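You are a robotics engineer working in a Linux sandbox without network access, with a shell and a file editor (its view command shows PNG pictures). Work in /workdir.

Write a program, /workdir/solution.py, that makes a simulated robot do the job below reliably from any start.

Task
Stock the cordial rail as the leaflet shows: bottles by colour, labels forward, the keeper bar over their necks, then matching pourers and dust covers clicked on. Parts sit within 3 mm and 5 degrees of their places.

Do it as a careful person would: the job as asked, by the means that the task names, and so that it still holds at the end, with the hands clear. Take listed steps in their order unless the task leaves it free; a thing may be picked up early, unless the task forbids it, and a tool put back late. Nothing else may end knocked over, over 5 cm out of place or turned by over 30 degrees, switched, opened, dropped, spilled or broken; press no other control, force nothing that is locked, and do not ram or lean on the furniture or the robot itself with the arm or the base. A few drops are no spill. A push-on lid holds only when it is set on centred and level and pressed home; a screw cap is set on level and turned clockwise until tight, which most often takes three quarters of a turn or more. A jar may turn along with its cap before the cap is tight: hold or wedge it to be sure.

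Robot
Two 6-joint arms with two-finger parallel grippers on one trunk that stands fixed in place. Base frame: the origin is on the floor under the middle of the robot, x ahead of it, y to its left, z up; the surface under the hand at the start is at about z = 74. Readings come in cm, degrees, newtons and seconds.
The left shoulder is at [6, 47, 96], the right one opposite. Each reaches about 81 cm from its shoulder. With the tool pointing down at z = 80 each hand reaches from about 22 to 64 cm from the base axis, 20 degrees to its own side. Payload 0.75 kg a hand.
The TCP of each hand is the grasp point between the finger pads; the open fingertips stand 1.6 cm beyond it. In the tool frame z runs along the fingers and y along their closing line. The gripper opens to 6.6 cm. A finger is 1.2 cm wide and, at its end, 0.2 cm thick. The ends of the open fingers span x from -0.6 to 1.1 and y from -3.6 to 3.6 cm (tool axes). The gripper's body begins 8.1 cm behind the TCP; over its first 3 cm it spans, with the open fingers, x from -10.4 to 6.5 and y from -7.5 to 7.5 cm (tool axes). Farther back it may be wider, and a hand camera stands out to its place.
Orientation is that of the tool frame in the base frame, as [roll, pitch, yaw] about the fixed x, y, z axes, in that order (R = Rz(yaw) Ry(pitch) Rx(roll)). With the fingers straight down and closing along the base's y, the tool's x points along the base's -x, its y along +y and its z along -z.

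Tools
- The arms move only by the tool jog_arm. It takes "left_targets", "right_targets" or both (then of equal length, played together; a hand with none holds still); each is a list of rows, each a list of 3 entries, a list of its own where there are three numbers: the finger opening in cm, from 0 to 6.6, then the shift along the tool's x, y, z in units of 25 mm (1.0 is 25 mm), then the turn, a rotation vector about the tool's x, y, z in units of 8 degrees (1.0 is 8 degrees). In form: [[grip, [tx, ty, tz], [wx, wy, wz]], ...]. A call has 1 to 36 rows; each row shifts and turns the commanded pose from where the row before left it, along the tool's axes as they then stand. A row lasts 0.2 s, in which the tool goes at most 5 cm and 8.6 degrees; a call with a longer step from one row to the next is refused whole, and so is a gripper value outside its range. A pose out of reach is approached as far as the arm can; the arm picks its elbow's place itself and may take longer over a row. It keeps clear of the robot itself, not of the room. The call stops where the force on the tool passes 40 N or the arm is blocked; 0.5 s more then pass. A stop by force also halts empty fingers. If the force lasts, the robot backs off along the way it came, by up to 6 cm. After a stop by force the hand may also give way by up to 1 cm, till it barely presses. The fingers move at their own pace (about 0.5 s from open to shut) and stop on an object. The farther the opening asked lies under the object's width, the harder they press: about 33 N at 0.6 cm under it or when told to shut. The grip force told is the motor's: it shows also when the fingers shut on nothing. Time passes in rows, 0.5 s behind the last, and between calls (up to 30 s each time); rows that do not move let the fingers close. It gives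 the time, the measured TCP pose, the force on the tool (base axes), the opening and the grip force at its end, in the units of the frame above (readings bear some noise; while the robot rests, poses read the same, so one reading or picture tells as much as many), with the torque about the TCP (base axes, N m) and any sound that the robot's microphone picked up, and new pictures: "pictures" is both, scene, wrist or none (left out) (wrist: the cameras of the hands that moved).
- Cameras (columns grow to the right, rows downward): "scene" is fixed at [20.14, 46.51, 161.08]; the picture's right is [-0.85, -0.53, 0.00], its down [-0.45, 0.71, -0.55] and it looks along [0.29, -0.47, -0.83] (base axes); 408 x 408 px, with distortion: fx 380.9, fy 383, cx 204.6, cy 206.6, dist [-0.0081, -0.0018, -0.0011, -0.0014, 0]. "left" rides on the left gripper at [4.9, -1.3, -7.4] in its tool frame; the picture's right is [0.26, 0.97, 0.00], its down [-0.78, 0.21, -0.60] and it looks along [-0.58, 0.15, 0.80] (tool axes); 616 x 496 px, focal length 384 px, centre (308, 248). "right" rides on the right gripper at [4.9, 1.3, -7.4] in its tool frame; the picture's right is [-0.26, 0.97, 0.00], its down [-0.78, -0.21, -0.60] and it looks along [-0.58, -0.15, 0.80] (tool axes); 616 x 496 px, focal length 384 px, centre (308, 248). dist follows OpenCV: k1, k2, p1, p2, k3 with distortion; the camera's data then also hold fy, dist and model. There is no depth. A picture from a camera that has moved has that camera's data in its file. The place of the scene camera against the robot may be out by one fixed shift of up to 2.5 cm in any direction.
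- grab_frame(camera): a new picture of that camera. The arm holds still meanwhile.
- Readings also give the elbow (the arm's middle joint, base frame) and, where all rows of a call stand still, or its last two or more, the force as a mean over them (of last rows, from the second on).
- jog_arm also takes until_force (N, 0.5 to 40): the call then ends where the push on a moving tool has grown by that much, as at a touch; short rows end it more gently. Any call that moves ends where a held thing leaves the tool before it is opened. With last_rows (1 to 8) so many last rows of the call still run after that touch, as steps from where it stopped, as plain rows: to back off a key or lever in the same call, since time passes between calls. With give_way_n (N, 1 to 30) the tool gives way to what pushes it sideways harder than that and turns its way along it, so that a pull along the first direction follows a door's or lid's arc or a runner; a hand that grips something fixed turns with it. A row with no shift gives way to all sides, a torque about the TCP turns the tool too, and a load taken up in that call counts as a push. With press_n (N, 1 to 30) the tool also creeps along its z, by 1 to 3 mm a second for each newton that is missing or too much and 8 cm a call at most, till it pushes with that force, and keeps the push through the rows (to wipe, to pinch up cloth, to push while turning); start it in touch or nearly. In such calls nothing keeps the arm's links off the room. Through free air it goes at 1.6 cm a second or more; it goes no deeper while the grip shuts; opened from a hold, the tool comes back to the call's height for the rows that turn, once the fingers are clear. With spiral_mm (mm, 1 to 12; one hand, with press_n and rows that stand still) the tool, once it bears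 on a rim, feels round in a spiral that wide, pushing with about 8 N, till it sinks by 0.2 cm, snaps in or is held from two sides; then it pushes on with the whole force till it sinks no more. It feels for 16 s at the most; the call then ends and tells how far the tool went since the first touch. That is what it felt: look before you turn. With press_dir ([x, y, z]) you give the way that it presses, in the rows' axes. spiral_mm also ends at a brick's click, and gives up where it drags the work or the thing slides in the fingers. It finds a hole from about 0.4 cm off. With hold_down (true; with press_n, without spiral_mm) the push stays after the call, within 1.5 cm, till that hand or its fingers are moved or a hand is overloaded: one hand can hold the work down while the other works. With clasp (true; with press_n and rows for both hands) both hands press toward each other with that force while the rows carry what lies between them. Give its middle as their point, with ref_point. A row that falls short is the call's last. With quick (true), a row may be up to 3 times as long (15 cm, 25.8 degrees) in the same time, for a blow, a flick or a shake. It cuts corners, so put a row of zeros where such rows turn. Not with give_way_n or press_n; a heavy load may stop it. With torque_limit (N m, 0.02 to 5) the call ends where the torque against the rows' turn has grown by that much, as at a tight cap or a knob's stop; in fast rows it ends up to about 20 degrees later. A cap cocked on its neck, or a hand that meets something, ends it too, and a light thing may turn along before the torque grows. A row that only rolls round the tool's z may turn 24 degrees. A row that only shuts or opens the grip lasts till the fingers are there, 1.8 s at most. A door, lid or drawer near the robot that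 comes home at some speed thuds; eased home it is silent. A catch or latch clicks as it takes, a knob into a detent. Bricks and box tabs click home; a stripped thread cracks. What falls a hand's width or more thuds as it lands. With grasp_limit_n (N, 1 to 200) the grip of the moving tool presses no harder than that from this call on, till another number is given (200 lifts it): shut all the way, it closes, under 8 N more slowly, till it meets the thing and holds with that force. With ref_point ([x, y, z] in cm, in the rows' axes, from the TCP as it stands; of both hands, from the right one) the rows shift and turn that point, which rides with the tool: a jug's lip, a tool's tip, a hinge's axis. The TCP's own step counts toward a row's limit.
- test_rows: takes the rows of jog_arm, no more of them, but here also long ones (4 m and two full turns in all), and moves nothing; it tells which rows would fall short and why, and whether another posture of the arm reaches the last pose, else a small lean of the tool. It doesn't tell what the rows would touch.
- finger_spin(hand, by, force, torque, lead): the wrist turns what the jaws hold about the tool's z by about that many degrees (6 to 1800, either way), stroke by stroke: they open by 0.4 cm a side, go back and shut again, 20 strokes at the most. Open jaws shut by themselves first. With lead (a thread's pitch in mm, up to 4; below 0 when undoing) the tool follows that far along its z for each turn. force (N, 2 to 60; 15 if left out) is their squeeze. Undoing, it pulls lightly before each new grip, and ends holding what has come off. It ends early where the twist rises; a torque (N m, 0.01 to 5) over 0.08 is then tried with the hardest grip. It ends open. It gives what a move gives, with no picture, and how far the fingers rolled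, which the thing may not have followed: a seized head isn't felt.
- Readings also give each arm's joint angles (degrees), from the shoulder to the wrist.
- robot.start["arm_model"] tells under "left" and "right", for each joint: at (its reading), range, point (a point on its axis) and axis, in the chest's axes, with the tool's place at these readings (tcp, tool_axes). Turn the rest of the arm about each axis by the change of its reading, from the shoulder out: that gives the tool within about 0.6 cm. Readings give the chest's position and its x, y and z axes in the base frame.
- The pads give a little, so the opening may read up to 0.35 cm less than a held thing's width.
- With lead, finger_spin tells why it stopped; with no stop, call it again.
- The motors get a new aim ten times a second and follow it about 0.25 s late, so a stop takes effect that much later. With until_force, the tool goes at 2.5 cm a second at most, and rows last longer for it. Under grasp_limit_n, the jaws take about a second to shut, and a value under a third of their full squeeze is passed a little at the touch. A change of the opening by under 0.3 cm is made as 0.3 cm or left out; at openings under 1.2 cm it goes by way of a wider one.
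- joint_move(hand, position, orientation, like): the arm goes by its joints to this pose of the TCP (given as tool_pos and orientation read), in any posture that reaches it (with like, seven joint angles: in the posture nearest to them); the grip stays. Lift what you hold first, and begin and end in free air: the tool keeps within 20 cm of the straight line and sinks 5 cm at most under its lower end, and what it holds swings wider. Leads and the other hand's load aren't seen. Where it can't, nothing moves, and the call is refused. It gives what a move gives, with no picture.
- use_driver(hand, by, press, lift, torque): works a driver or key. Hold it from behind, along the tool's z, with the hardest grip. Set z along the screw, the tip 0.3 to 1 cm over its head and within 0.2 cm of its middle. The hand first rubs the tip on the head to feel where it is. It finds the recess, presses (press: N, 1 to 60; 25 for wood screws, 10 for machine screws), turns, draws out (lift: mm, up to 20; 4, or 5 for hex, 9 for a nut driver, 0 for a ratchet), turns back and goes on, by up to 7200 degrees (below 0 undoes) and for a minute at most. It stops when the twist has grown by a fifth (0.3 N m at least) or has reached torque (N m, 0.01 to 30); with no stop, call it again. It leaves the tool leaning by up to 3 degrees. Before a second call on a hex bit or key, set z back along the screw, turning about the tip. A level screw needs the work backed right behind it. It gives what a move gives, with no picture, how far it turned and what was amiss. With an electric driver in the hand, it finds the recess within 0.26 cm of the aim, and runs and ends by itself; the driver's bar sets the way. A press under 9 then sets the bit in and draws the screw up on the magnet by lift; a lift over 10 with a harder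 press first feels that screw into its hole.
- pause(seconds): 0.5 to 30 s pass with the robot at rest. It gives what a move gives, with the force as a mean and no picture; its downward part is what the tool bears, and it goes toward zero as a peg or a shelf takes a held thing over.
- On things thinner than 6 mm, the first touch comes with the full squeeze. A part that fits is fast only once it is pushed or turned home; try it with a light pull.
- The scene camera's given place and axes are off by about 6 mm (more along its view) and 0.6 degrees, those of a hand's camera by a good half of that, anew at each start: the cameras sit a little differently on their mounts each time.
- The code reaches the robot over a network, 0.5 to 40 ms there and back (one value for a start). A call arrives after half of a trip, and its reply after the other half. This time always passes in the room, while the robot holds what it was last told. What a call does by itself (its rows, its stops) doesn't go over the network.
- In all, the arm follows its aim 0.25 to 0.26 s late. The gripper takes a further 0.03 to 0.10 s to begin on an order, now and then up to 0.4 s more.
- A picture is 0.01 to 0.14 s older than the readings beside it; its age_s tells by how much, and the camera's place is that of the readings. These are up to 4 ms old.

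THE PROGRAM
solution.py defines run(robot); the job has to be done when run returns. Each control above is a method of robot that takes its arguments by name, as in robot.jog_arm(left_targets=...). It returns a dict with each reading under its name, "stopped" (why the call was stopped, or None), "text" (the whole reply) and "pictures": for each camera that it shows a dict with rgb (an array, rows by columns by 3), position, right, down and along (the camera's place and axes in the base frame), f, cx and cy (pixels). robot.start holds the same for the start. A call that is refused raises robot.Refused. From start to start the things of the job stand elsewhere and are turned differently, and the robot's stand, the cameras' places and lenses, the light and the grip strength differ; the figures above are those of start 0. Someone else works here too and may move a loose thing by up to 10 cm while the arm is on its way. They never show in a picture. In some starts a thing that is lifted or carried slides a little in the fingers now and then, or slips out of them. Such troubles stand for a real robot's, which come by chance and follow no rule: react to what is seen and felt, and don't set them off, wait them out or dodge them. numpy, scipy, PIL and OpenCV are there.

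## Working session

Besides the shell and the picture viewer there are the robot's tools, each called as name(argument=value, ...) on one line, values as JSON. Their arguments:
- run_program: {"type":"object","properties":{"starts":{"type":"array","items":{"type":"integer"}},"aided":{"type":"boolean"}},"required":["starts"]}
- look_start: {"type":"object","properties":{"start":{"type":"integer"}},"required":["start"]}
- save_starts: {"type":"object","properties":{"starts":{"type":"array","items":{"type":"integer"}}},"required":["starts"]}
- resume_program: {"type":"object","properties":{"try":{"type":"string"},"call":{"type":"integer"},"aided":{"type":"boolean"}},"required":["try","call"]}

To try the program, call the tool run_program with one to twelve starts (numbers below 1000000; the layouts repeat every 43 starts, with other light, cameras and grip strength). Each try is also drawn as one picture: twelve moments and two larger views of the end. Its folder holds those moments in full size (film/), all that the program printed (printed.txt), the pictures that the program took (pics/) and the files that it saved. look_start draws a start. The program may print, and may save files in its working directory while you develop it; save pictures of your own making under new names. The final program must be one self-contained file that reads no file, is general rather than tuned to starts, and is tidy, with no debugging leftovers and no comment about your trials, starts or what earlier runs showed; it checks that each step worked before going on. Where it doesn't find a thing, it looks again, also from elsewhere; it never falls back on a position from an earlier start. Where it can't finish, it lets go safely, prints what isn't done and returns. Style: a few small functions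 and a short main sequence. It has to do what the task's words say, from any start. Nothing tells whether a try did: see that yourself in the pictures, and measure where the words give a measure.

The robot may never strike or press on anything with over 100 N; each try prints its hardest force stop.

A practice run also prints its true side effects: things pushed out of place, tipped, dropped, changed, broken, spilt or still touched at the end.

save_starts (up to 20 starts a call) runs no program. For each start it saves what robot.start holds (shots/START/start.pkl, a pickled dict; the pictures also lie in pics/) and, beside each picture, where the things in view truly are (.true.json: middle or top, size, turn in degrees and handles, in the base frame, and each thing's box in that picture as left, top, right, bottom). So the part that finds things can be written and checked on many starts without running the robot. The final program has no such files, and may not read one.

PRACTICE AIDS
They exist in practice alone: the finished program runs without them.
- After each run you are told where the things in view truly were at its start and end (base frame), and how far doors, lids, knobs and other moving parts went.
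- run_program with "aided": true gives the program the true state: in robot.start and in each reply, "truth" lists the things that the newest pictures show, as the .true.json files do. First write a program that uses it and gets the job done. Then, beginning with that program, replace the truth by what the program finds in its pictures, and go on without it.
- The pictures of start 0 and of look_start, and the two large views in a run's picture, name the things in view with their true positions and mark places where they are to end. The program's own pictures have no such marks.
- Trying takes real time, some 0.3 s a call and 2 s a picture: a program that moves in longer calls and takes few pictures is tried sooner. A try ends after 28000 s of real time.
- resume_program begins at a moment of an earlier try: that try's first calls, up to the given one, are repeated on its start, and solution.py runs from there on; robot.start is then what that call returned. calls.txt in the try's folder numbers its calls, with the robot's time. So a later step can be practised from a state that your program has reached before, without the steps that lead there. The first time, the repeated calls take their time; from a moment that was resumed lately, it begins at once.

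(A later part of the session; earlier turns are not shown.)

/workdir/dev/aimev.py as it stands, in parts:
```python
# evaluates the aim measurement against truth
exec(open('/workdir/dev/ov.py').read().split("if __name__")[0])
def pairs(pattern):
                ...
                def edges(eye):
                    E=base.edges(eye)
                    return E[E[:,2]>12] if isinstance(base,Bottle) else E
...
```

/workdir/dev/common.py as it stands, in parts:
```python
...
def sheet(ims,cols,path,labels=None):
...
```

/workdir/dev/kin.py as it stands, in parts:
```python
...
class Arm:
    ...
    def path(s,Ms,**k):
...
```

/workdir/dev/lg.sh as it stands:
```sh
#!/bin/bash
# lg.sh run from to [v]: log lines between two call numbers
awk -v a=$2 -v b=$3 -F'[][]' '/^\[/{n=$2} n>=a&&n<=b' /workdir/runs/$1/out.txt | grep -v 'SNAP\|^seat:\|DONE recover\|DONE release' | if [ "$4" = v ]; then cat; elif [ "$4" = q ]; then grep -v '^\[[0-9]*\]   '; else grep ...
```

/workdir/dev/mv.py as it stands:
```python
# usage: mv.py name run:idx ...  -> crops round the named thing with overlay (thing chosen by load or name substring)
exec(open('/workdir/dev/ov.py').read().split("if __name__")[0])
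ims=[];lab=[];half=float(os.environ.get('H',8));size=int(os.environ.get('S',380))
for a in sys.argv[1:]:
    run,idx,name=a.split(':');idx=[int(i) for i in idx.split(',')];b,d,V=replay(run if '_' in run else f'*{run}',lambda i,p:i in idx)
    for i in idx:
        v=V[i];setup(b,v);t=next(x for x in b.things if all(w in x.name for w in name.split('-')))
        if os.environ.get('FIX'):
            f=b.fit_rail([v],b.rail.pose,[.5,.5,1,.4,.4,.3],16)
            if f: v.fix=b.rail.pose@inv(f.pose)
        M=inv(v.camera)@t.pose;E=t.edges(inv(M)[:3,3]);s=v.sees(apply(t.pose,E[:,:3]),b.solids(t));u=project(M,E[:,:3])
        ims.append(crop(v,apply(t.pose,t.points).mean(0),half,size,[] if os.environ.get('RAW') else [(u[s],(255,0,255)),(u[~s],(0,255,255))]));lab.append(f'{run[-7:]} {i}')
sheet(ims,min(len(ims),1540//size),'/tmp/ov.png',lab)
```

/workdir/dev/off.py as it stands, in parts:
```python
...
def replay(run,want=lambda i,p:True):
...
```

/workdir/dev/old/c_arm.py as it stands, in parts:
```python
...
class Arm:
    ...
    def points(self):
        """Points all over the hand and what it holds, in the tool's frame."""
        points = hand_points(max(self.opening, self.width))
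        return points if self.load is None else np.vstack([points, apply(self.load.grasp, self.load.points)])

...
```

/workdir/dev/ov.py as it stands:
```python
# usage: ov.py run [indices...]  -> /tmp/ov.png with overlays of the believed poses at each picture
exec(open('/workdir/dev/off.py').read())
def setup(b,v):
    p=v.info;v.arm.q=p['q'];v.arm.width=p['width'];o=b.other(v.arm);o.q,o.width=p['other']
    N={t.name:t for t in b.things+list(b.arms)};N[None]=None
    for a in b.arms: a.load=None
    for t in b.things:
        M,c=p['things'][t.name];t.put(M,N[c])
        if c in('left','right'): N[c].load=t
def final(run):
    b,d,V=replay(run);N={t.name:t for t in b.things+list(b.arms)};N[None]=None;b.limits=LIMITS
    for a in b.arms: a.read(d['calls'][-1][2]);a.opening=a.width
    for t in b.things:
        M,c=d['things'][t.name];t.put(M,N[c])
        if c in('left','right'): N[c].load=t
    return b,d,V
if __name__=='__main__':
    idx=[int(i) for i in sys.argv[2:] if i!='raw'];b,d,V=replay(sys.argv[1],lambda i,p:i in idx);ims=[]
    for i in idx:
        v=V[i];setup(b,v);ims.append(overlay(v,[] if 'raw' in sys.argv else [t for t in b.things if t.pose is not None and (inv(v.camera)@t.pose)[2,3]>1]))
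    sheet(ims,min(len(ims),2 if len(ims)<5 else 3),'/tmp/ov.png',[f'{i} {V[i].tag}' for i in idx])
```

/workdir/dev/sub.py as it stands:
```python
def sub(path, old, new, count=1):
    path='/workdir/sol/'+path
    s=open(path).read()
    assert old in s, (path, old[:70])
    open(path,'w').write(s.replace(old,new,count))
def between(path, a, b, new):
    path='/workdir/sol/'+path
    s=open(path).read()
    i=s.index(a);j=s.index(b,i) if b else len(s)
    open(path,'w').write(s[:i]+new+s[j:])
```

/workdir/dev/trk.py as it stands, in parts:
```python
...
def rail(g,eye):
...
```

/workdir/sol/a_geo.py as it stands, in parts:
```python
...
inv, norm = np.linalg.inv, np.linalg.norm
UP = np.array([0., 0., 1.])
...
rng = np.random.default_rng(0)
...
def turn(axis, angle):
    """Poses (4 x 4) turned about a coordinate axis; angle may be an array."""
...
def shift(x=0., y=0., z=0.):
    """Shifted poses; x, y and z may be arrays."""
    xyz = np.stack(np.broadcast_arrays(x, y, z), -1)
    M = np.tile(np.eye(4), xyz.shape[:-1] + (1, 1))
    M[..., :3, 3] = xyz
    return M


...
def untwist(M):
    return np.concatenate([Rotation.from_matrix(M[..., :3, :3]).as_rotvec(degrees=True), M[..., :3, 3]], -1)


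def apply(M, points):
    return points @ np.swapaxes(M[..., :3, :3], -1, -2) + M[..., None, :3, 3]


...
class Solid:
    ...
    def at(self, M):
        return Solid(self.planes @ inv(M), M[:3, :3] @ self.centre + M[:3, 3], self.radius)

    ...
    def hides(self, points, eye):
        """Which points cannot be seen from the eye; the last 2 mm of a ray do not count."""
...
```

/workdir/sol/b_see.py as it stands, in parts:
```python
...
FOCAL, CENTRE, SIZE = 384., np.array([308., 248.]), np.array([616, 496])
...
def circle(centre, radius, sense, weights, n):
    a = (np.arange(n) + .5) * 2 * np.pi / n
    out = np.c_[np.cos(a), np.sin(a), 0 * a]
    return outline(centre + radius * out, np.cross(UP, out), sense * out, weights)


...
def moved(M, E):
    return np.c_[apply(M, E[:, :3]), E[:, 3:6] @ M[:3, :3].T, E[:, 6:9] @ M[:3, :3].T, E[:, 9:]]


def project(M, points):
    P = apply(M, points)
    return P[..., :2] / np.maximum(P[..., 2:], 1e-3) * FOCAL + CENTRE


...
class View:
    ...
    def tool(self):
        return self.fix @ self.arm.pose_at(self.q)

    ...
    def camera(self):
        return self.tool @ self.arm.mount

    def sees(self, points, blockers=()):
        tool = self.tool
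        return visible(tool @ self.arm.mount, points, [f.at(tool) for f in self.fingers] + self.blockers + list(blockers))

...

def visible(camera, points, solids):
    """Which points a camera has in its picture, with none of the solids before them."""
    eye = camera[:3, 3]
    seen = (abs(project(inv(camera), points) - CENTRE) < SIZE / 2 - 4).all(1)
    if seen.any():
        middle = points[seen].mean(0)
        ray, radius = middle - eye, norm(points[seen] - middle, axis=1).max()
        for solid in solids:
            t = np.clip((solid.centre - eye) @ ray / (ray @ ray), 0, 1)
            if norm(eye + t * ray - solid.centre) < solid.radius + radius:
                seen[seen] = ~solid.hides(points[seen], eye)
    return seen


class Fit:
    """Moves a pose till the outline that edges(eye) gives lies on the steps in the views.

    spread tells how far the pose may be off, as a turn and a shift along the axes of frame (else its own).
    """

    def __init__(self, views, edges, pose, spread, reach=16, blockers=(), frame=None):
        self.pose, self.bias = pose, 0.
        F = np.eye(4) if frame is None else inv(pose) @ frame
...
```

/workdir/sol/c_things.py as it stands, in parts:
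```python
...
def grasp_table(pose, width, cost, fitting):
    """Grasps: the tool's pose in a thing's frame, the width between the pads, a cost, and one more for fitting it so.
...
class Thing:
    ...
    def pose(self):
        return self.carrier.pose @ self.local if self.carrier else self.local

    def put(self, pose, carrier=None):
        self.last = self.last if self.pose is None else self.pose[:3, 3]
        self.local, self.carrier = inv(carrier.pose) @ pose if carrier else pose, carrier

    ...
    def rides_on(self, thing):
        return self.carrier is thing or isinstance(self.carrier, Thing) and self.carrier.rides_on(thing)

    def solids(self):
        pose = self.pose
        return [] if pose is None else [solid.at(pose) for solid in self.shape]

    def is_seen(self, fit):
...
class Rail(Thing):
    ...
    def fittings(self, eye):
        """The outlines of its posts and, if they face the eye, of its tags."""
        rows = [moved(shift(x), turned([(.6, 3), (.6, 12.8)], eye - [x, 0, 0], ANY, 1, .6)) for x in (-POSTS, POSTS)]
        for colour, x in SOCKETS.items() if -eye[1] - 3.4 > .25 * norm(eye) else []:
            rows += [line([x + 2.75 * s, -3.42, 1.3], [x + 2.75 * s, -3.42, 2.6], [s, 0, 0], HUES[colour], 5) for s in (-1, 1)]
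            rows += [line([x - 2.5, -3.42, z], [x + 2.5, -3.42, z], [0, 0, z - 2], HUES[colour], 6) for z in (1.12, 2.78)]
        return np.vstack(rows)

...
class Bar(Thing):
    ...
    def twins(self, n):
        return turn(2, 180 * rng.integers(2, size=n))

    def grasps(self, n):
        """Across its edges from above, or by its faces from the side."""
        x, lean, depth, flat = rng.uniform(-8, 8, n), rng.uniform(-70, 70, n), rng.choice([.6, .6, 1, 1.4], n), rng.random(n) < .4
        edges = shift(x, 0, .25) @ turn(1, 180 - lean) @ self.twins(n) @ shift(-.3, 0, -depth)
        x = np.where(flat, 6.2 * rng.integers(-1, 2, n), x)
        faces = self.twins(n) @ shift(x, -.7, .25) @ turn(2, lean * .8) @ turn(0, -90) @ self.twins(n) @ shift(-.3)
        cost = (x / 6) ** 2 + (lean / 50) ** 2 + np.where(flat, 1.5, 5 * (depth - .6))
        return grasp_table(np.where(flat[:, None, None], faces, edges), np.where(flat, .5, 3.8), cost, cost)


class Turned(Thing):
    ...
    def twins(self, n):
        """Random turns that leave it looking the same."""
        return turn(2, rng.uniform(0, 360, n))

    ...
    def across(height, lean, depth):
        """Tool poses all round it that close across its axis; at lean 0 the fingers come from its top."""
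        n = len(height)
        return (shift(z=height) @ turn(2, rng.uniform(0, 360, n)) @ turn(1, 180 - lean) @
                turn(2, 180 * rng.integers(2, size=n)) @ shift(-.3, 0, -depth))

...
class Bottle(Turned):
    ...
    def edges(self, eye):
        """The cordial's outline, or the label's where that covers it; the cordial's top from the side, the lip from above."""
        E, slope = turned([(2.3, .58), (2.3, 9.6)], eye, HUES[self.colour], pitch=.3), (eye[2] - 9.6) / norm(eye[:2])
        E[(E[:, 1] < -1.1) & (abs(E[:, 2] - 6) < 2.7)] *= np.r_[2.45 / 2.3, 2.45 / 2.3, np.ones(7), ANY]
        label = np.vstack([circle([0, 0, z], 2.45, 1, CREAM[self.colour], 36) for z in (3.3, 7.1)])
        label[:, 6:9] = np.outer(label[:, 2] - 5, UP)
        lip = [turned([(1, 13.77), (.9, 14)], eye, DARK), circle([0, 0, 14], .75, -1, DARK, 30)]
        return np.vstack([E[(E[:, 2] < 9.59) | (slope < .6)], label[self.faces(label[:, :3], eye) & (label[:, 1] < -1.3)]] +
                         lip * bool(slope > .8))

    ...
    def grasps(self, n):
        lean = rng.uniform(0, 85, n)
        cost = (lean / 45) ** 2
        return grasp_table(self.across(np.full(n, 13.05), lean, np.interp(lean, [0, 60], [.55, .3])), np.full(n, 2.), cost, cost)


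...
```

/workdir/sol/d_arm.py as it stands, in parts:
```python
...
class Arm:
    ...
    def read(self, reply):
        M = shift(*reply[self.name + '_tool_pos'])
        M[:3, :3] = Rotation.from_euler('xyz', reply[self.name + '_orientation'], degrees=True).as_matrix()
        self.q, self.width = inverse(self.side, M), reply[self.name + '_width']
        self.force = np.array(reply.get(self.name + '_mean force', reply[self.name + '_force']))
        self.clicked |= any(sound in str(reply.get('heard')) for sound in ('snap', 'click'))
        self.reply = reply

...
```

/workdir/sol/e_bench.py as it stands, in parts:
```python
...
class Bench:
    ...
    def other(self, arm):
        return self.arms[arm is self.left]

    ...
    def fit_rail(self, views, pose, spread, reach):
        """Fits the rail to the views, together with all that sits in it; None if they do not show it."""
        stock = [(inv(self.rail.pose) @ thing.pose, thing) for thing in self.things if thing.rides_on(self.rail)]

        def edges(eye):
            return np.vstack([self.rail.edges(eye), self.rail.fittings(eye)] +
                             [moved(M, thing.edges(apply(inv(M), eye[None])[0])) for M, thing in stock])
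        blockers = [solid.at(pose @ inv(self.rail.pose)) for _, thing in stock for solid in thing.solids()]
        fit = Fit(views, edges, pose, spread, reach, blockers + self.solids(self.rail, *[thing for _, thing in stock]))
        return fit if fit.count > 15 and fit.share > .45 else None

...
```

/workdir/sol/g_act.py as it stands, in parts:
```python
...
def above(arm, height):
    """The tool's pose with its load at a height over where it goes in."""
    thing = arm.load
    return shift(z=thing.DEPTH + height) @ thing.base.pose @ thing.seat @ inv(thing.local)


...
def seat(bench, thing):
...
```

```bash
cd /workdir; grep -c 'did not click' runs/0[23]*/out.txt | grep -v ':0'; grep -h 'FAIL\|MOVED\|ROUTE' runs/037_start13/out.txt | sed 's/  */ /g' | cut -c1-200; grep -h 'green dust' runs/037_start13/out.txt | sed 's/  */ /g' | cut -c1-200 | head; grep END runs/037_start13/out.txt | head -2
```

```text
runs/035_start0/out.txt:2
runs/037_start7/out.txt:2
[68] ROUTE green bottle 2.2 left w 2.0 3.6 3.6 tilt 34 cam over at [ 0.46 0.14 13.22] -> tilt 34 cam over at [ 0.46 0.14 13.22] cpu 0.3
[86] FAIL carry the left arm has no free way
[86] ROUTE green bottle 1.2 left w 2.0 0.0 3.6 tilt 34 cam over at [ 0.4 0.12 13.16] -> tilt 34 cam over at [ 0.4 0.12 13.16] cpu 0.1
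[86] FAIL carry the left arm has no free way
[86] ROUTE green bottle 1.2 left w 2.0 0.0 3.6 tilt 34 cam over at [ 0.4 0.12 13.16] -> tilt 34 cam over at [ 0.4 0.12 13.16] cpu 0.1
[86] FAIL carry the left arm has no free way
[106] ROUTE red bottle 2.0 left w 2.0 3.6 3.6 tilt 25 cam over at [ 0.46 0.04 13.33] -> tilt 25 cam over at [ 0.46 0.04 13.33] cpu 0.2
[124] FAIL carry the left arm has no free way
[124] ROUTE red bottle 30.0 left w 2.0 0.0 0.0 tilt 25 cam over at [ 0.44 0.04 13.53] -> DETOUR cpu 0.3
[145] ROUTE red bottle 1.0 left w 2.0 3.6 3.6 tilt 23 cam under at [-0.08 -0.06 13.59] -> tilt 23 cam under at [-0.08 -0.06 13.59] cpu 0.3
[210] FAIL check_seat the red bottle does not sit right
[215] ROUTE yellow bottle 0.7 left w 2.0 3.6 3.6 tilt 14 cam over at [ 0.39 0.12 13.45] -> tilt 14 cam over at [ 0.39 0.12 13.45] cpu 0.3
[297] FAIL check_seat the yellow bottle does not sit right
[301] ROUTE yellow bottle 0.5 left w 2.0 3.6 3.6 tilt 16 cam under at [-0.11 -0.11 13.6 ] -> tilt 16 cam under at [-0.11 -0.11 13.6 ] cpu 0.2
[373] ROUTE blue bottle 0.4 left w 2.0 3.6 3.6 tilt 9 cam over at [ 0.35 0.09 13.52] -> tilt 8 cam over at [ 0.35 0.09 13.52] cpu 0.2
[443] ROUTE green bottle 1.7 left w 2.0 3.6 3.6 tilt 33 cam under at [-0.02 -0.02 13.56] -> tilt 33 cam under at [-0.02 -0.02 13.56] cpu 0.3
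[517] FAIL check_seat the rail is not where it was
[523] FAIL check_seat the rail is not where it was
[543] ROUTE red bottle 1.0 left w 2.0 3.6 3.6 tilt 23 cam under at [-0.07 -0.06 13.58] -> tilt 24 cam under at [-0.07 -0.06 13.58] cpu 0.3
[562] FAIL pick the left arm stopped: stopped in row 1 (left hand): the held thing left the tool; the commanded pose is now the measured one
[586] ROUTE red bottle 1.0 left w 2.0 3.6 3.6 tilt 24 cam under at [-0.07 -0.06 13.58] -> tilt 24 cam under at [-0.07 -0.06 13.58] cpu 0.3
[669] ROUTE keeper bar 5.9 right w 3.8 5.4 5.0 tilt 27 cam over at [-3.05 -0. 0.65] -> tilt 40 cam over at [ 2.36 -0. 0.52] PASSED cpu 1.3
[688] FAIL pick the right arm stopped: stopped in row 3 (right hand): the held thing left the tool; the commanded pose is now the measured one
[700] ROUTE keeper bar 6.1 right w 3.8 5.4 5.0 tilt 17 cam over at [-2.95 -0. 0.74] -> tilt 42 cam over at [ 2.84 -0. 0.49] PASSED cpu 1.3
[785] ROUTE green pourer 4.1 right w 2.72 4.32 4.32 tilt 38 cam under at [-0.27 0.39 3.62] -> tilt 38 cam under at [-0.27 0.39 3.62] cpu 1.5
[841] ROUTE red pourer 3.7 right w 2.72 4.32 4.32 tilt 8 cam over at [-1.05 -0.1 2.53] -> tilt 74 cam over at [-1.05 -0.1 2.53] cpu 0.4
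[895] ROUTE yellow pourer 6.0 right w 0.51 2.11 1.71 tilt 25 cam under at [-0.05 -0.07 6.49] -> tilt 77 cam over at [ 0.55 -0.35 2.29] PASSED cpu 1.2
[968] ROUTE blue pourer 6.3 right w 0.52 2.12 1.72 tilt 44 cam under at [-0.05 0.06 5.89] -> tilt 90 cam over at [0.76 0.49 2.2 ] PASSED cpu 1.1
[1066] ROUTE red dust cover 7.4 right w 1.32 2.92 2.92 tilt 4 cam under at [-1.15 -0.09 2.91] -> tilt 91 cam over at [-1.15 -0.09 2.91] cpu 1.3
[1143] ROUTE yellow dust cover 8.0 right w 1.43 2.43 3.03 tilt 6 cam under at [-1.17 -0. 1.83] -> tilt 86 cam over at [-1.17 -0. 1.83] cpu 1.5
[1209] ROUTE blue dust cover 12.9 right w 1.36 2.96 2.56 tilt 32 cam under at [-0.23 0.02 4.36] -> tilt 91 cam under at [ 1.01 -0.1 1.94] PASSED cpu 1.2
[64] green dust cover [ 35.34 -22.96 75.52] yaw 19.3 tilt 94.1 truth ([35.4, -22.7, 75.5], 173.0, 94)
[696] fit green dust cover 177 0.99 turn [-0.01 -0.06 0.01] move [-0. 0. 0.] pic 121
[1053] fit green dust cover 119 0.92 turn [ 0.01 0.06 -0.01] move [ 0.01 -0. -0. ] pic 172
[1053] fit green dust cover 119 0.92 turn [ 0. 0. -0.01] move [ 0. -0. 0.] pic 172
[1053] DONE locate green dust cover [ 35.39 -22.91 75.61] yaw 22.8 tilt 93.6 truth ([35.4, -22.6, 75.5], 112.0, 94) t 2134
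seat: no hand can take the green dust cover
[1057] fit green dust cover 100 0.79 turn [ 0.01 0.04 -0.07] move [-0. -0. -0.] pic 174
[1057] fit green dust cover 100 0.79 turn [ 0. 0.01 -0.01] move [ 0. -0. -0.] pic 174
[1057] DONE locate green dust cover [ 35.4 -22.95 75.55] yaw 27.2 tilt 93.0 truth ([35.4, -22.6, 75.5], 112.0, 94) t 2142
seat: no hand can take the green dust cover
[1321] END rail [52.14 11.67 81.12] yaw 95.6 tilt 0.0 truth ([51.9, 12.2, 81.1], 96.0, 0)
[1321] END board [ 46.15 -21.06  75.41] yaw -3.5 tilt 0.3 truth ([46.4, -20.7, 75.4], -92.0, 0)
```

```bash
cd /workdir; H=5 S=380 python3 dev/mv.py 037_start13:171,172,173,174:green-cover; W=200 bash dev/lg.sh 037_start13 505 600 | cut -c1-200
```

```text
[515] anchor NONE cam [38.08 -7.56 89.49]
[515] anchor NONE cam [41.45 14.93 89.75]
[517] anchor 299 0.75 [0.17 -0.18 0.9 -0.08 0.03 -0.04] cam [28.97 7.52 111.38]
[517] FAIL check_seat the rail is not where it was
[521] anchor 31 0.51 [0.03 -0.15 0.04 0.01 -0.05 -0.03] cam [41.4 16.62 89.59]
[521] anchor NONE cam [38.65 -5.5 89.21]
[523] anchor 258 0.66 [-0.02 0.15 -0.19 -0.06 0.07 0.03] cam [43.71 27.6 111.5]
[523] FAIL check_seat the rail is not where it was
[527] anchor 34 0.49 [-0.17 -0.26 -0.12 0.06 -0.07 0.03] cam [41.8 12.8 91.76]
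[527] anchor 92 0.51 [0.13 -0.38 0.15 0.13 -0.01 -0.04] cam [35.14 -7.59 88.44]
[527] fit green bottle 100 0.68 turn [0.1 0.13 0.] move [-0.13 -0.03 0.18] pic 90
[533] LABEL green bottle extra 2 err 1.6
[533] DONE check_seat green bottle [53.01 2.27 81.81] yaw 95.2 tilt 0.3 truth ([52.9, 2.8, 81.8], 94.0, 0) miss [-0.28 0.1 -0.42 -0.15 0.02 -0.09] t 1169
[543] LABEL red bottle extra 2 err -1.3
[543] DONE locate red bottle [52.32 8.61 81.77] yaw 92.3 tilt 0.6 truth ([52.1, 9.1, 81.8], 94.0, 0) t 1201
[543] ROUTE red bottle 1.0 left w 2.0 3.6 3.6 tilt 23 cam under at [-0.07 -0.06 13.58] -> tilt 24 cam under at [-0.07 -0.06 13.58] cpu 0.3
[562] !! stopped in row 1 (left hand): the held thing left the tool; the commanded pose is now the measured one []
[562] FAIL pick the left arm stopped: stopped in row 1 (left hand): the held thing left the tool; the commanded pose is now the measured one
[575] fit red bottle 212 0.76 NEW [52.25 8.47 74.82] pic 101
[586] LABEL red bottle extra 3 err 0.2
[586] DONE locate red bottle [52.4 8.45 81.72] yaw 96.9 tilt 0.7 truth ([52.1, 9.0, 81.8], 97.0, 0) t 1287
[586] ROUTE red bottle 1.0 left w 2.0 3.6 3.6 tilt 24 cam under at [-0.07 -0.06 13.58] -> tilt 24 cam under at [-0.07 -0.06 13.58] cpu 0.3
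[590] fit red bottle 82 0.83 turn [-0.16 0.18 0.] move [-0.15 0.07 0.08] pic 107
```

View /tmp/ov.png

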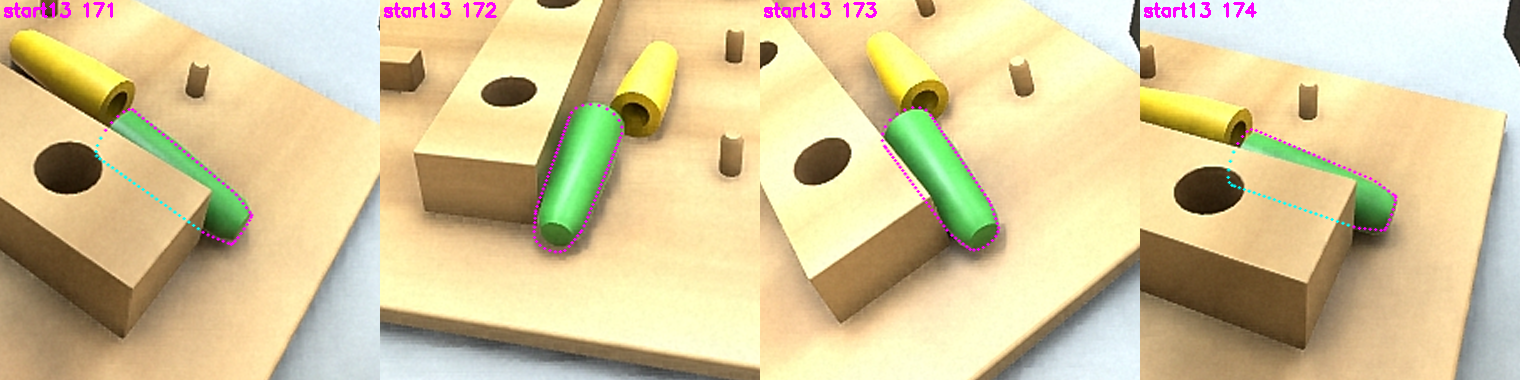

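```bash
cd /workdir; cat > /tmp/a.py <<'EOF'
exec(open('/workdir/dev/ov.py').read().split("if __name__")[0])
ims=[];lab=[]
for run,idx in (('037_start13',[83,84,86,87]),):
    b,d,V=replay(run,lambda i,p:i in idx)
    for i in idx:
        v=V[i];setup(b,v)
        for t in b.things[2:]:
            if t.carrier is t.base and isinstance(t,Bottle): print(t.name,t.miss);t.put(t.base.pose@t.seat,t.base)
        f=b.fit_rail([v],b.rail.pose,[.5,.5,1,.4,.4,.3],16);print(i,v.tag,v.info['call'],f and (f.count,f.share))
        stock=[(inv(b.rail.pose)@t.pose,t) for t in b.things if t.rides_on(b.rail)]
        im=v.rgb.copy();M=inv(v.camera)@b.rail.pose;eye=inv(M)[:3,3]
        E=np.vstack([b.rail.edges(eye),b.rail.fittings(eye)]+[moved(A,t.edges(apply(inv(A),eye[None])[0])) for A,t in stock])
        E=E[v.sees(apply(b.rail.pose,E[:,:3]),b.solids(b.rail))]
        for p in project(M,E[:,:3]): cv2.circle(im,(int(p[0]*16),int(p[1]*16)),14,(255,0,255),-1,cv2.LINE_AA,4)
        ims.append(im[::-1,::-1].copy());lab.append(str(i))
sheet(ims,2,'/tmp/ov.png',lab)
EOF
python3 /tmp/a.py
```

```text
green bottle [-0.4   0.21 -0.2  -0.14 -0.11 -0.27]
yellow bottle [ 0.11  0.47 -0.32 -0.02  0.05 -0.12]
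blue bottle [-0.02  0.1   0.22  0.14  0.08  0.03]
83 check_seat 513 None
green bottle [-0.4   0.21 -0.2  -0.14 -0.11 -0.27]
yellow bottle [ 0.11  0.47 -0.32 -0.02  0.05 -0.12]
blue bottle [-0.02  0.1   0.22  0.14  0.08  0.03]
84 check_seat 515 None
green bottle [-0.4   0.21 -0.2  -0.14 -0.11 -0.27]
yellow bottle [ 0.11  0.47 -0.32 -0.02  0.05 -0.12]
blue bottle [-0.02  0.1   0.22  0.14  0.08  0.03]
86 check_seat 519 (31, 0.5081967213114754)
green bottle [-0.4   0.21 -0.2  -0.14 -0.11 -0.27]
yellow bottle [ 0.11  0.47 -0.32 -0.02  0.05 -0.12]
blue bottle [-0.02  0.1   0.22  0.14  0.08  0.03]
87 check_seat 521 None
```

View /tmp/ov.png

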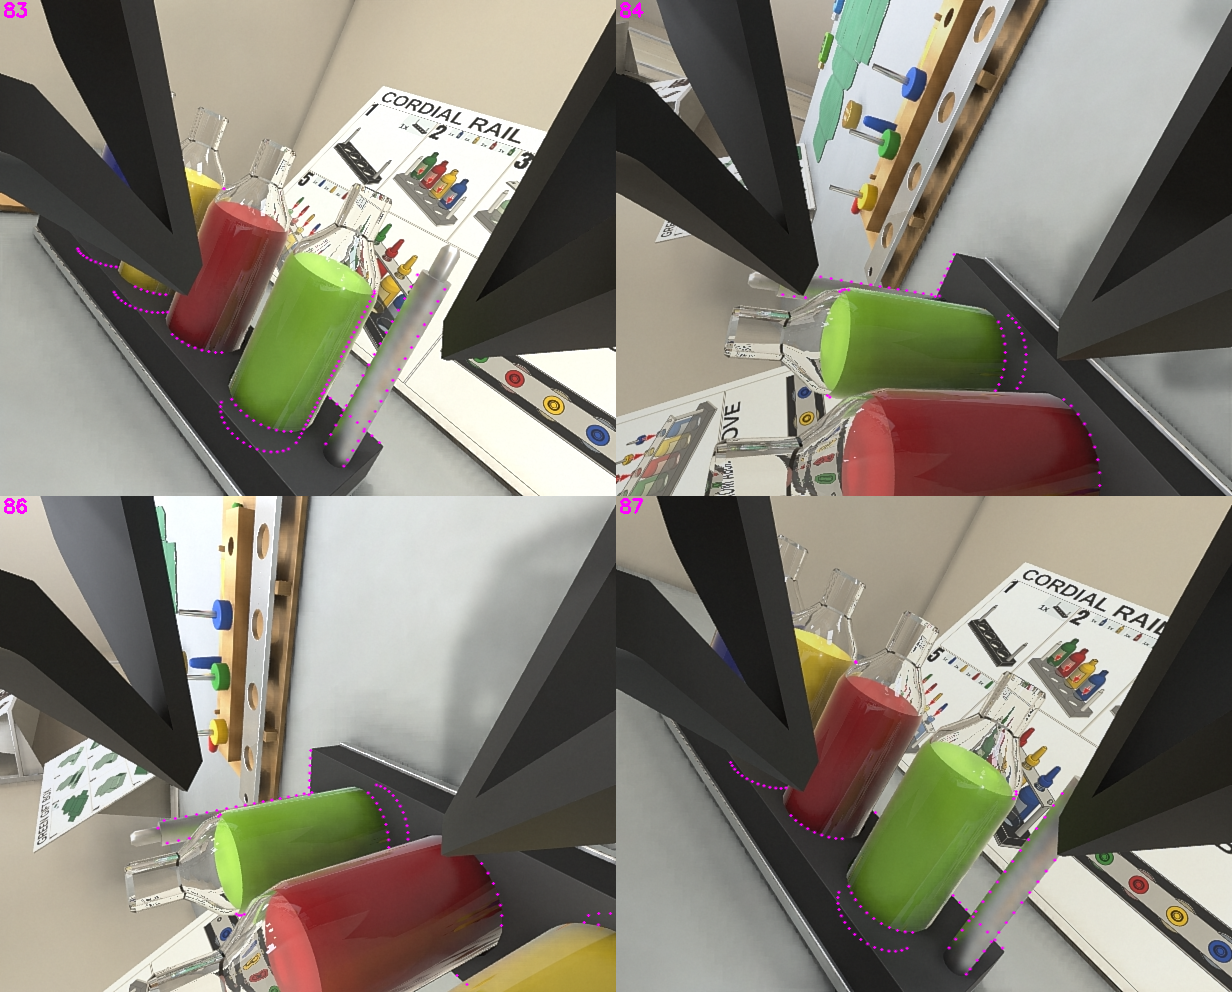

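```bash
cd /workdir; grep -h 'FAIL\|MOVED\|ROUTE\|NONE' runs/037_start1/out.txt | sed 's/  */ /g' | cut -c1-200 | head -40
```

```text
[74] ROUTE green bottle 3.0 left w 2.0 3.6 3.6 tilt 43 cam under at [ 0.03 0.01 13.53] -> tilt 43 cam under at [ 0.03 0.01 13.53] cpu 0.5
[82] fit green bottle NONE 6 0.6 pic 34
[82] FAIL pick the green bottle is not where it was
[97] ROUTE green bottle 3.0 left w 2.0 3.6 3.6 tilt 43 cam under at [ 0.03 0.01 13.53] -> tilt 43 cam under at [ 0.03 0.01 13.53] cpu 0.5
[100] fit green bottle NONE 10 0.77 pic 39
[100] FAIL pick the green bottle is not where it was
[105] ROUTE green bottle 3.0 left w 2.0 3.6 3.6 tilt 43 cam under at [ 0.03 0.01 13.53] -> tilt 43 cam under at [ 0.03 0.01 13.53] cpu 0.4
[113] fit green bottle NONE 5 0.62 pic 43
[113] FAIL pick the green bottle is not where it was
[131] ROUTE red bottle 1.9 left w 2.0 3.6 3.6 tilt 32 cam over at [ 0.47 0.09 13.24] -> tilt 33 cam over at [ 0.47 0.09 13.24] cpu 0.2
[154] FAIL carry the left arm has no free way
[154] ROUTE red bottle 30.0 left w 2.0 0.0 0.0 tilt 33 cam over at [ 0.5 0.1 13.16] -> DETOUR cpu 0.3
[174] ROUTE red bottle 1.5 left w 2.0 3.6 3.6 tilt 31 cam under at [-0.04 -0.02 13.57] -> tilt 31 cam under at [-0.04 -0.02 13.57] cpu 0.5
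[255] ROUTE yellow bottle 1.0 left w 2.0 3.6 3.6 tilt 21 cam over at [ 0.44 0.08 13.37] -> tilt 21 cam over at [ 0.44 0.08 13.37] cpu 0.2
[277] FAIL carry the left arm has no free way
[277] ROUTE yellow bottle 0.6 left w 2.0 0.0 3.6 tilt 21 cam over at [ 0.42 0.07 13.31] -> tilt 21 cam over at [ 0.42 0.07 13.31] cpu 0.1
[277] FAIL carry the left arm has no free way
[277] ROUTE yellow bottle 0.6 left w 2.0 0.0 3.6 tilt 21 cam over at [ 0.42 0.07 13.31] -> tilt 21 cam over at [ 0.42 0.07 13.31] cpu 0.1
[330] anchor NONE cam [35.33 27.79 89.69]
[336] ROUTE blue bottle 0.4 left w 2.0 3.6 3.6 tilt 12 cam under at [-0.14 -0.14 13.6 ] -> tilt 11 cam under at [-0.14 -0.14 13.6 ] cpu 0.2
[371] anchor NONE cam [34.09 15.06 91.54]
[380] anchor NONE cam [34.56 15.18 91.82]
[414] anchor NONE cam [58.23 37.6 89.19]
[422] ROUTE green bottle 3.2 left w 2.0 3.6 3.6 tilt 44 cam under at [ 0.04 0.01 13.52] -> tilt 45 cam under at [ 0.04 0.01 13.52] cpu 0.2
[425] fit green bottle NONE 5 0.62 pic 86
[425] FAIL pick the green bottle is not where it was
[430] ROUTE green bottle 3.1 left w 2.0 3.6 3.6 tilt 44 cam under at [ 0.04 0.01 13.52] -> tilt 44 cam under at [ 0.04 0.01 13.52] cpu 0.2
[433] fit green bottle NONE 4 0.5 pic 89
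[433] FAIL pick the green bottle is not where it was
[440] ROUTE green bottle 3.1 left w 2.0 3.6 3.6 tilt 43 cam under at [ 0.04 0.01 13.52] -> tilt 44 cam under at [ 0.04 0.01 13.52] cpu 0.2
[443] fit green bottle NONE 3 0.43 pic 93
[443] FAIL pick the green bottle is not where it was
[451] ROUTE green bottle 3.1 left w 2.0 3.6 3.6 tilt 44 cam under at [ 0.04 0.01 13.52] -> tilt 44 cam under at [ 0.04 0.01 13.52] cpu 0.2
[454] fit green bottle NONE 4 0.57 pic 97
[454] FAIL pick the green bottle is not where it was
[459] ROUTE green bottle 3.1 left w 2.0 3.6 3.6 tilt 43 cam under at [ 0.03 0.01 13.52] -> tilt 43 cam under at [ 0.03 0.01 13.52] cpu 0.3
[467] fit green bottle NONE 6 0.6 pic 101
[467] FAIL pick the green bottle is not where it was
[479] ROUTE green bottle 3.2 left w 2.0 3.6 3.6 tilt 43 cam under at [ 0.03 0.01 13.52] -> tilt 43 cam under at [ 0.03 0.01 13.52] cpu 0.2
[482] fit green bottle NONE 7 0.7 pic 105
```

```bash
cd /workdir; H=9 S=380 python3 dev/mv.py 037_start1:33,34,39,86:green-bottle
```

```text
(no output)
```

View /tmp/ov.png

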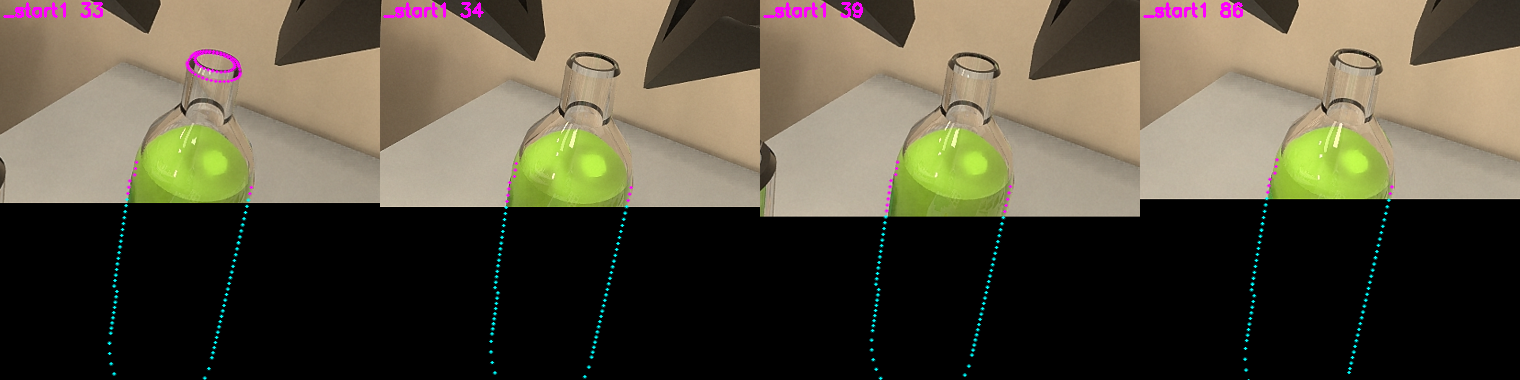

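```bash
cd /workdir; cp -r sol sol_bak3; cat > /tmp/e.py <<'EOF'
exec(open('/workdir/dev/sub.py').read())
sub('c_things.py','''        """The cordial's outline, or the label's where that covers it; the cordial's top from the side, the lip from above."""''',
'''        """The cordial's outline, or the label's where that covers it; its top from the side, the lip from above or near."""''')
sub('c_things.py',"lip * bool(slope > .8))","lip * bool(slope > .8 or norm(eye - 14 * UP) < 15))")
sub('c_things.py',"lean = rng.uniform(0, 85, n)","lean = rng.uniform(0, 70, n)")
# end-to-end grasps
sub('c_things.py','''    def grasps(self, n):
        height, lean, depth = rng.uniform(.6, 3.4, n), rng.uniform(0, 150, n), rng.uniform(.3, 1.2, n)
        lowest = np.maximum(height - .6 - (1.66 - depth) * abs(np.cos(np.radians(lean))), 0)
        cost = .2 * (height - 2) ** 2 + (depth - .3) ** 2
        return grasp_table(self.across(height, lean, depth), 1.56 - .09 * lowest, cost, (lean / 70) ** 2)
''','''    def grasps(self, n):
        """Across it; to lift it, also from end to end."""
        height, lean, depth = rng.uniform(.6, 3.4, n), rng.uniform(0, 150, n), rng.uniform(.3, 1.2, n)
        lowest, ends = np.maximum(height - .6 - (1.66 - depth) * abs(np.cos(np.radians(lean))), 0), rng.random(n) < .1
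        lengthwise = shift(z=2.075) @ self.twins(n) @ turn(0, rng.choice([-90, 90], n)) @ shift(-.3, 0, -depth)
        cost = np.where(ends, 4, .2 * (height - 2) ** 2) + (depth - .3) ** 2
        return grasp_table(np.where(ends[:, None, None], lengthwise, self.across(height, lean, depth)),
                           np.where(ends, 4.15, 1.56 - .09 * lowest), cost, np.where(ends, np.inf, (lean / 70) ** 2))
''')
# occlusion thing by thing
between('b_see.py','def visible(camera','class Fit:','''def visible(camera, points, solids):
    """Which points a camera has in its picture, with none of the solids before them."""
    seen = (abs(project(inv(camera), points) - CENTRE) < SIZE / 2 - 4).all(1)
    seen[seen] = unhidden(camera[:3, 3], points[seen], solids)
    return seen


def unhidden(eye, points, solids):
    seen = np.ones(len(points), bool)
    if len(points):
        middle = points.mean(0)
        ray, radius = middle - eye, norm(points - middle, axis=1).max()
        for solid in solids:
            t = np.clip((solid.centre - eye) @ ray / (ray @ ray), 0, 1)
            if norm(eye + t * ray - solid.centre) < solid.radius + radius:
                seen[seen] = ~solid.hides(points[seen], eye)
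    return seen


''')
between('e_bench.py','        stock = [(inv(self.rail.pose)','        return fit if fit.count > 15','''        rail = self.rail
        group = [thing for thing in self.things if thing is rail or thing.rides_on(rail)]
        parts = [(thing, inv(rail.pose) @ thing.pose, [solid for other in group if other is not thing
                                                       for solid in other.solids(inv(rail.pose))]) for thing in group]

        def edges(eye):
            rows = []
            for thing, M, others in parts:
                E = moved(M, thing.edges(apply(inv(M), eye[None])[0]))
                E = np.vstack([E, rail.fittings(eye)]) if thing is rail else E
                rows.append(E[unhidden(eye, E[:, :3], others)])
            return np.vstack(rows)
        fit = Fit(views, edges, pose, spread, reach, self.solids(*group))
''')
sub('c_things.py','''    def solids(self):
        pose = self.pose
        return [] if pose is None else [solid.at(pose) for solid in self.shape]
''','''    def solids(self, frame=np.eye(4)):
        pose = self.pose
        return [] if pose is None else [solid.at(frame @ pose) for solid in self.shape]
''')
EOF
python3 /tmp/e.py; python3 /tmp/a.py; cat > /tmp/b.py <<'EOF'
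exec(open('/workdir/dev/aimev.py').read().split("if __name__")[0])
for p in sorted(glob.glob('/workdir/runs/037_*')):
    run=os.path.basename(p);b,d,V=replay(run,lambda i,p:p['tag']=='pick' and i<110)
    out=[]
    for i,v in enumerate(V):
        if v is None: continue
        setup(b,v)
        if v.arm.load: continue
        t=min(b.bottles,key=lambda t:norm(t.pose[:3,3]+13*UP-v.tool[:3,3]) if t.pose is not None else 99)
        if norm(t.pose[:3,3]+13*UP-v.tool[:3,3])>7: continue
        f=Fit([v],t.edges,t.pose,[.3,.3,.1,.5,.5,.2],16,b.solids(t),shift(*t.pose[:3,3]))
        out.append(f'{i}:{f.count}/{f.share:.2f}/{norm((f.pose-t.pose)[:2,3]):.2f}')
    print(run,' '.join(out))
EOF
python3 /tmp/b.py
```

```text
green bottle [-0.4   0.21 -0.2  -0.14 -0.11 -0.27]
yellow bottle [ 0.11  0.47 -0.32 -0.02  0.05 -0.12]
blue bottle [-0.02  0.1   0.22  0.14  0.08  0.03]
83 check_seat 513 (77, 0.506578947368421)
green bottle [-0.4   0.21 -0.2  -0.14 -0.11 -0.27]
yellow bottle [ 0.11  0.47 -0.32 -0.02  0.05 -0.12]
blue bottle [-0.02  0.1   0.22  0.14  0.08  0.03]
84 check_seat 515 (57, 0.6129032258064516)
green bottle [-0.4   0.21 -0.2  -0.14 -0.11 -0.27]
yellow bottle [ 0.11  0.47 -0.32 -0.02  0.05 -0.12]
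blue bottle [-0.02  0.1   0.22  0.14  0.08  0.03]
86 check_seat 519 (67, 0.6203703703703703)
green bottle [-0.4   0.21 -0.2  -0.14 -0.11 -0.27]
yellow bottle [ 0.11  0.47 -0.32 -0.02  0.05 -0.12]
blue bottle [-0.02  0.1   0.22  0.14  0.08  0.03]
87 check_seat 521 NoneTraceback (most recent call last):
  File "/tmp/b.py", line 1, in <module>
    exec(open('/workdir/dev/aimev.py').read().split("if __name__")[0])
    ~~~~^^^^^^^^^^^^^^^^^^^^^^^^^^^^^^^^^^^^^^^^^^^^^^^^^^^^^^^^^^^^^^
  File "<string>", line 2
    exec(open('/workdir/dev/ov.py').read().split("
                                                 ^
SyntaxError: unterminated string literal (detected at line 2)
```

```bash
cd /workdir; sed -i "1s/.*/exec(open('\/workdir\/dev\/ov.py').read().split('if __name__')[0])/" /tmp/b.py; python3 /tmp/b.py
cat > /tmp/c.py <<'EOF'
exec(open('/workdir/dev/ov.py').read().split('if __name__')[0])
import collections
R=collections.defaultdict(list)
for p in sorted(glob.glob('/workdir/runs/037_*'))[:7]:
    run=os.path.basename(p);b,d,V=replay(run,lambda i,p:p['tag'] in('aim','check_seat'))
    for i,v in enumerate(V):
        if v is None or V[i-1] is not None and V[i-2] is not None: continue
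        setup(b,v)
        for t in b.things[2:]:
            if t.carrier is t.base: t.put(t.base.pose@shift(*t.seat[:3,3]),t.base)
        f=b.fit_rail([v],b.rail.pose,[.5,.5,1,.4,.4,.3],16)
        n=sum(t.rides_on(b.rail) for t in b.things)
        R[v.tag,min(n,5)].append((f.count,f.share,*abs(untwist(inv(b.rail.pose)@f.pose))) if f else (0,0,0,0,0,0,0,0))
for k in sorted(R):
    a=np.array(R[k]);print(k,len(a),'none',(a[:,0]==0).sum(),'count',np.percentile(a[:,0],[10,50]),'share',np.percentile(a[:,1],[10,50]),'max',a[:,2:].max(0))
EOF
python3 /tmp/c.py
```

```text
037_start1 33:55/0.65/0.04 34:54/0.64/0.07 39:56/0.64/0.12 42:53/0.65/0.04 43:52/0.63/0.03 49:119/0.89/0.07 50:119/0.86/0.08 53:74/0.82/0.07 54:66/0.72/0.05 65:70/1.00/0.06 66:69/0.99/0.05 74:98/0.77/0.19 75:92/0.73/0.05 86:52/0.63/0.05 89:52/0.63/0.05 93:53/0.65/0.01 97:52/0.63/0.05 100:56/0.67/0.04 101:55/0.65/0.04 105:54/0.64/0.03
037_start10 31:107/0.84/0.11 32:112/0.93/0.05 46:74/0.78/0.11 47:70/0.74/0.05 56:89/0.87/0.08 57:83/0.82/0.15 66:70/1.00/0.04 67:119/0.86/0.14 76:126/0.87/0.18 77:128/0.85/0.08
037_start13 31:104/0.73/0.17 32:123/0.89/0.05 35:65/0.93/0.04 36:62/0.89/0.04 39:93/0.94/0.14 40:93/0.92/0.06 49:70/1.00/0.16 50:70/1.00/0.05 61:90/0.79/0.11 62:90/0.79/0.04 71:125/0.89/0.09 72:125/0.88/0.02 79:66/0.72/0.17 80:64/0.69/0.04 97:84/0.82/0.09 98:76/0.74/0.04 107:82/0.83/0.16 108:74/0.73/0.09
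037_start2 31:137/0.98/0.12 32:65/0.93/0.04 42:79/0.80/0.06 43:70/0.69/0.05 54:70/1.00/0.21 55:62/0.89/0.02 69:92/0.97/0.15 70:82/0.87/0.04 79:70/1.00/0.04 80:70/1.00/0.03 92:84/0.89/0.10 93:69/0.73/0.01
037_start24 31:95/0.84/0.13 32:96/0.91/0.13 43:102/0.78/0.05 44:95/0.70/0.05 51:125/0.88/0.27 52:123/0.86/0.03 62:100/0.79/0.10 63:99/0.77/0.03 70:116/0.91/0.26 71:116/0.91/0.08 79:122/0.81/0.07 80:124/0.83/0.03
037_start3 33:89/0.75/0.05 34:90/0.77/0.03 37:56/0.62/0.17 38:60/0.66/0.09 47:68/0.75/0.01 48:63/0.69/0.03 58:104/1.00/0.08 59:70/1.00/0.01 67:54/0.77/0.06 68:54/0.77/0.05 78:72/0.62/0.05 79:74/0.63/0.03
037_start4 31:98/0.83/0.15 32:104/0.87/0.11 42:95/0.78/0.14 43:93/0.73/0.08 50:90/0.77/0.06 51:88/0.72/0.04 58:89/0.77/0.17 59:90/0.76/0.08 67:94/0.71/0.09 68:94/0.68/0.04 75:110/0.82/0.15 76:114/0.84/0.03
037_start5 31:88/0.69/0.08 32:101/0.79/0.03 37:67/0.96/0.08 38:62/0.89/0.04 48:70/1.00/0.14 49:70/1.00/0.05 58:64/0.91/0.14 59:55/0.79/0.02 71:55/0.66/0.03 72:60/0.71/0.23
037_start6 31:77/0.80/0.05 32:69/0.72/0.03 40:75/0.80/0.01 41:65/0.68/0.04 52:95/0.84/0.15 53:100/0.85/0.06 60:106/0.77/0.13 61:104/0.75/0.05 69:124/0.84/0.14 70:123/0.81/0.01
037_start7 31:88/0.94/0.11 32:82/0.82/0.02 42:104/0.88/0.00 43:96/0.85/0.05 50:111/0.82/0.12 51:109/0.79/0.03 58:90/0.63/0.05 59:111/0.80/0.29
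037_start8 31:41/0.49/0.07 32:51/0.63/0.06 42:63/0.75/0.04 43:47/0.56/0.04 59:56/0.62/0.14 60:51/0.52/0.01 68:84/0.72/0.09 69:98/0.77/0.11 76:87/0.78/0.03 77:87/0.71/0.03 87:100/0.70/0.09 88:120/0.82/0.12
037_start9 32:73/0.75/0.06 33:53/0.54/0.04 43:70/1.00/0.10 44:69/0.99/0.02 53:70/1.00/0.08 54:69/0.99/0.02 67:88/0.82/0.12 68:83/0.78/0.05 77:70/1.00/0.09 78:70/1.00/0.02
('aim', 0) 20 none 0 count [ 59.4 123. ] share [0.69 0.8 ] max [0.44 0.37 0.49 0.18 0.23 0.11]
('aim', 1) 18 none 0 count [ 88.4 133.5] share [0.62 0.73] max [0.47 0.68 1.3  0.13 0.17 0.14]
('aim', 2) 22 none 0 count [100.2 130.5] share [0.57 0.69] max [0.8  0.52 0.68 0.27 0.16 0.17]
('aim', 3) 12 none 0 count [103.2 146.5] share [0.58 0.62] max [0.49 0.56 0.76 0.2  0.23 0.2 ]
('aim', 4) 10 none 0 count [ 81.5 179.5] share [0.62 0.68] max [1.11 0.78 0.32 0.43 0.16 0.24]
('aim', 5) 86 none 0 count [182.5 324.5] share [0.62 0.75] max [0.85 0.77 1.29 0.34 0.39 0.31]
```

```bash
cd /workdir; grep -H 'FAIL' runs/037_*/out.txt | grep -v 'no free way\|start1/' | sed 's/runs.037_//; s/.out.txt//' | cut -c1-130 | awk '{k=$0; sub(/^[^ ]* /,"",k); gsub(/green|red|yellow|blue|left|right/,"X",k); a[k]=a[k]" "$1; n[k]++} END{for(k in a) print n[k],k,a[k]}' | sort -rn | cut -c1-330
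```

```text
14 FAIL check_seat the X bottle does not sit X  start10:[210] start13:[210] start13:[297] start2:[297] start2:[383] start24:[281] start24:[360] start3:[410] start4:[204] start4:[273] start6:[139] start8:[146] start8:[387] start9:[294]
4 FAIL check_seat the rail is not where it was  start13:[517] start13:[523] start3:[499] start3:[505]
3 FAIL locate the X arm stopped: X hand out of reach, approached as far as the arm can  start10:[665] start10:[888] start10:[979]
3 FAIL insert the X dust cover did not go in  start3:[935] start4:[1120] start7:[855]
3 FAIL aim the X pourer is not seen in the hand  start3:[695] start7:[493] start7:[502]
2 FAIL aim the X bottle is not seen in the hand  start5:[302] start5:[320]
1 FAIL pick the fingers missed the X dust cover  start4:[877]
1 FAIL pick the X arm stopped: stopped in row 3 (X hand): the held thing X the tool; the commanded pose is   start13:[688]
1 FAIL pick the X arm stopped: stopped in row 1 (X hand): the held thing X the tool; the commanded pose is no  start13:[562]
1 FAIL fasten the X dust cover did not click  start7:[913]
1 FAIL aim out of the X arm's reach  start4:[1027]
```

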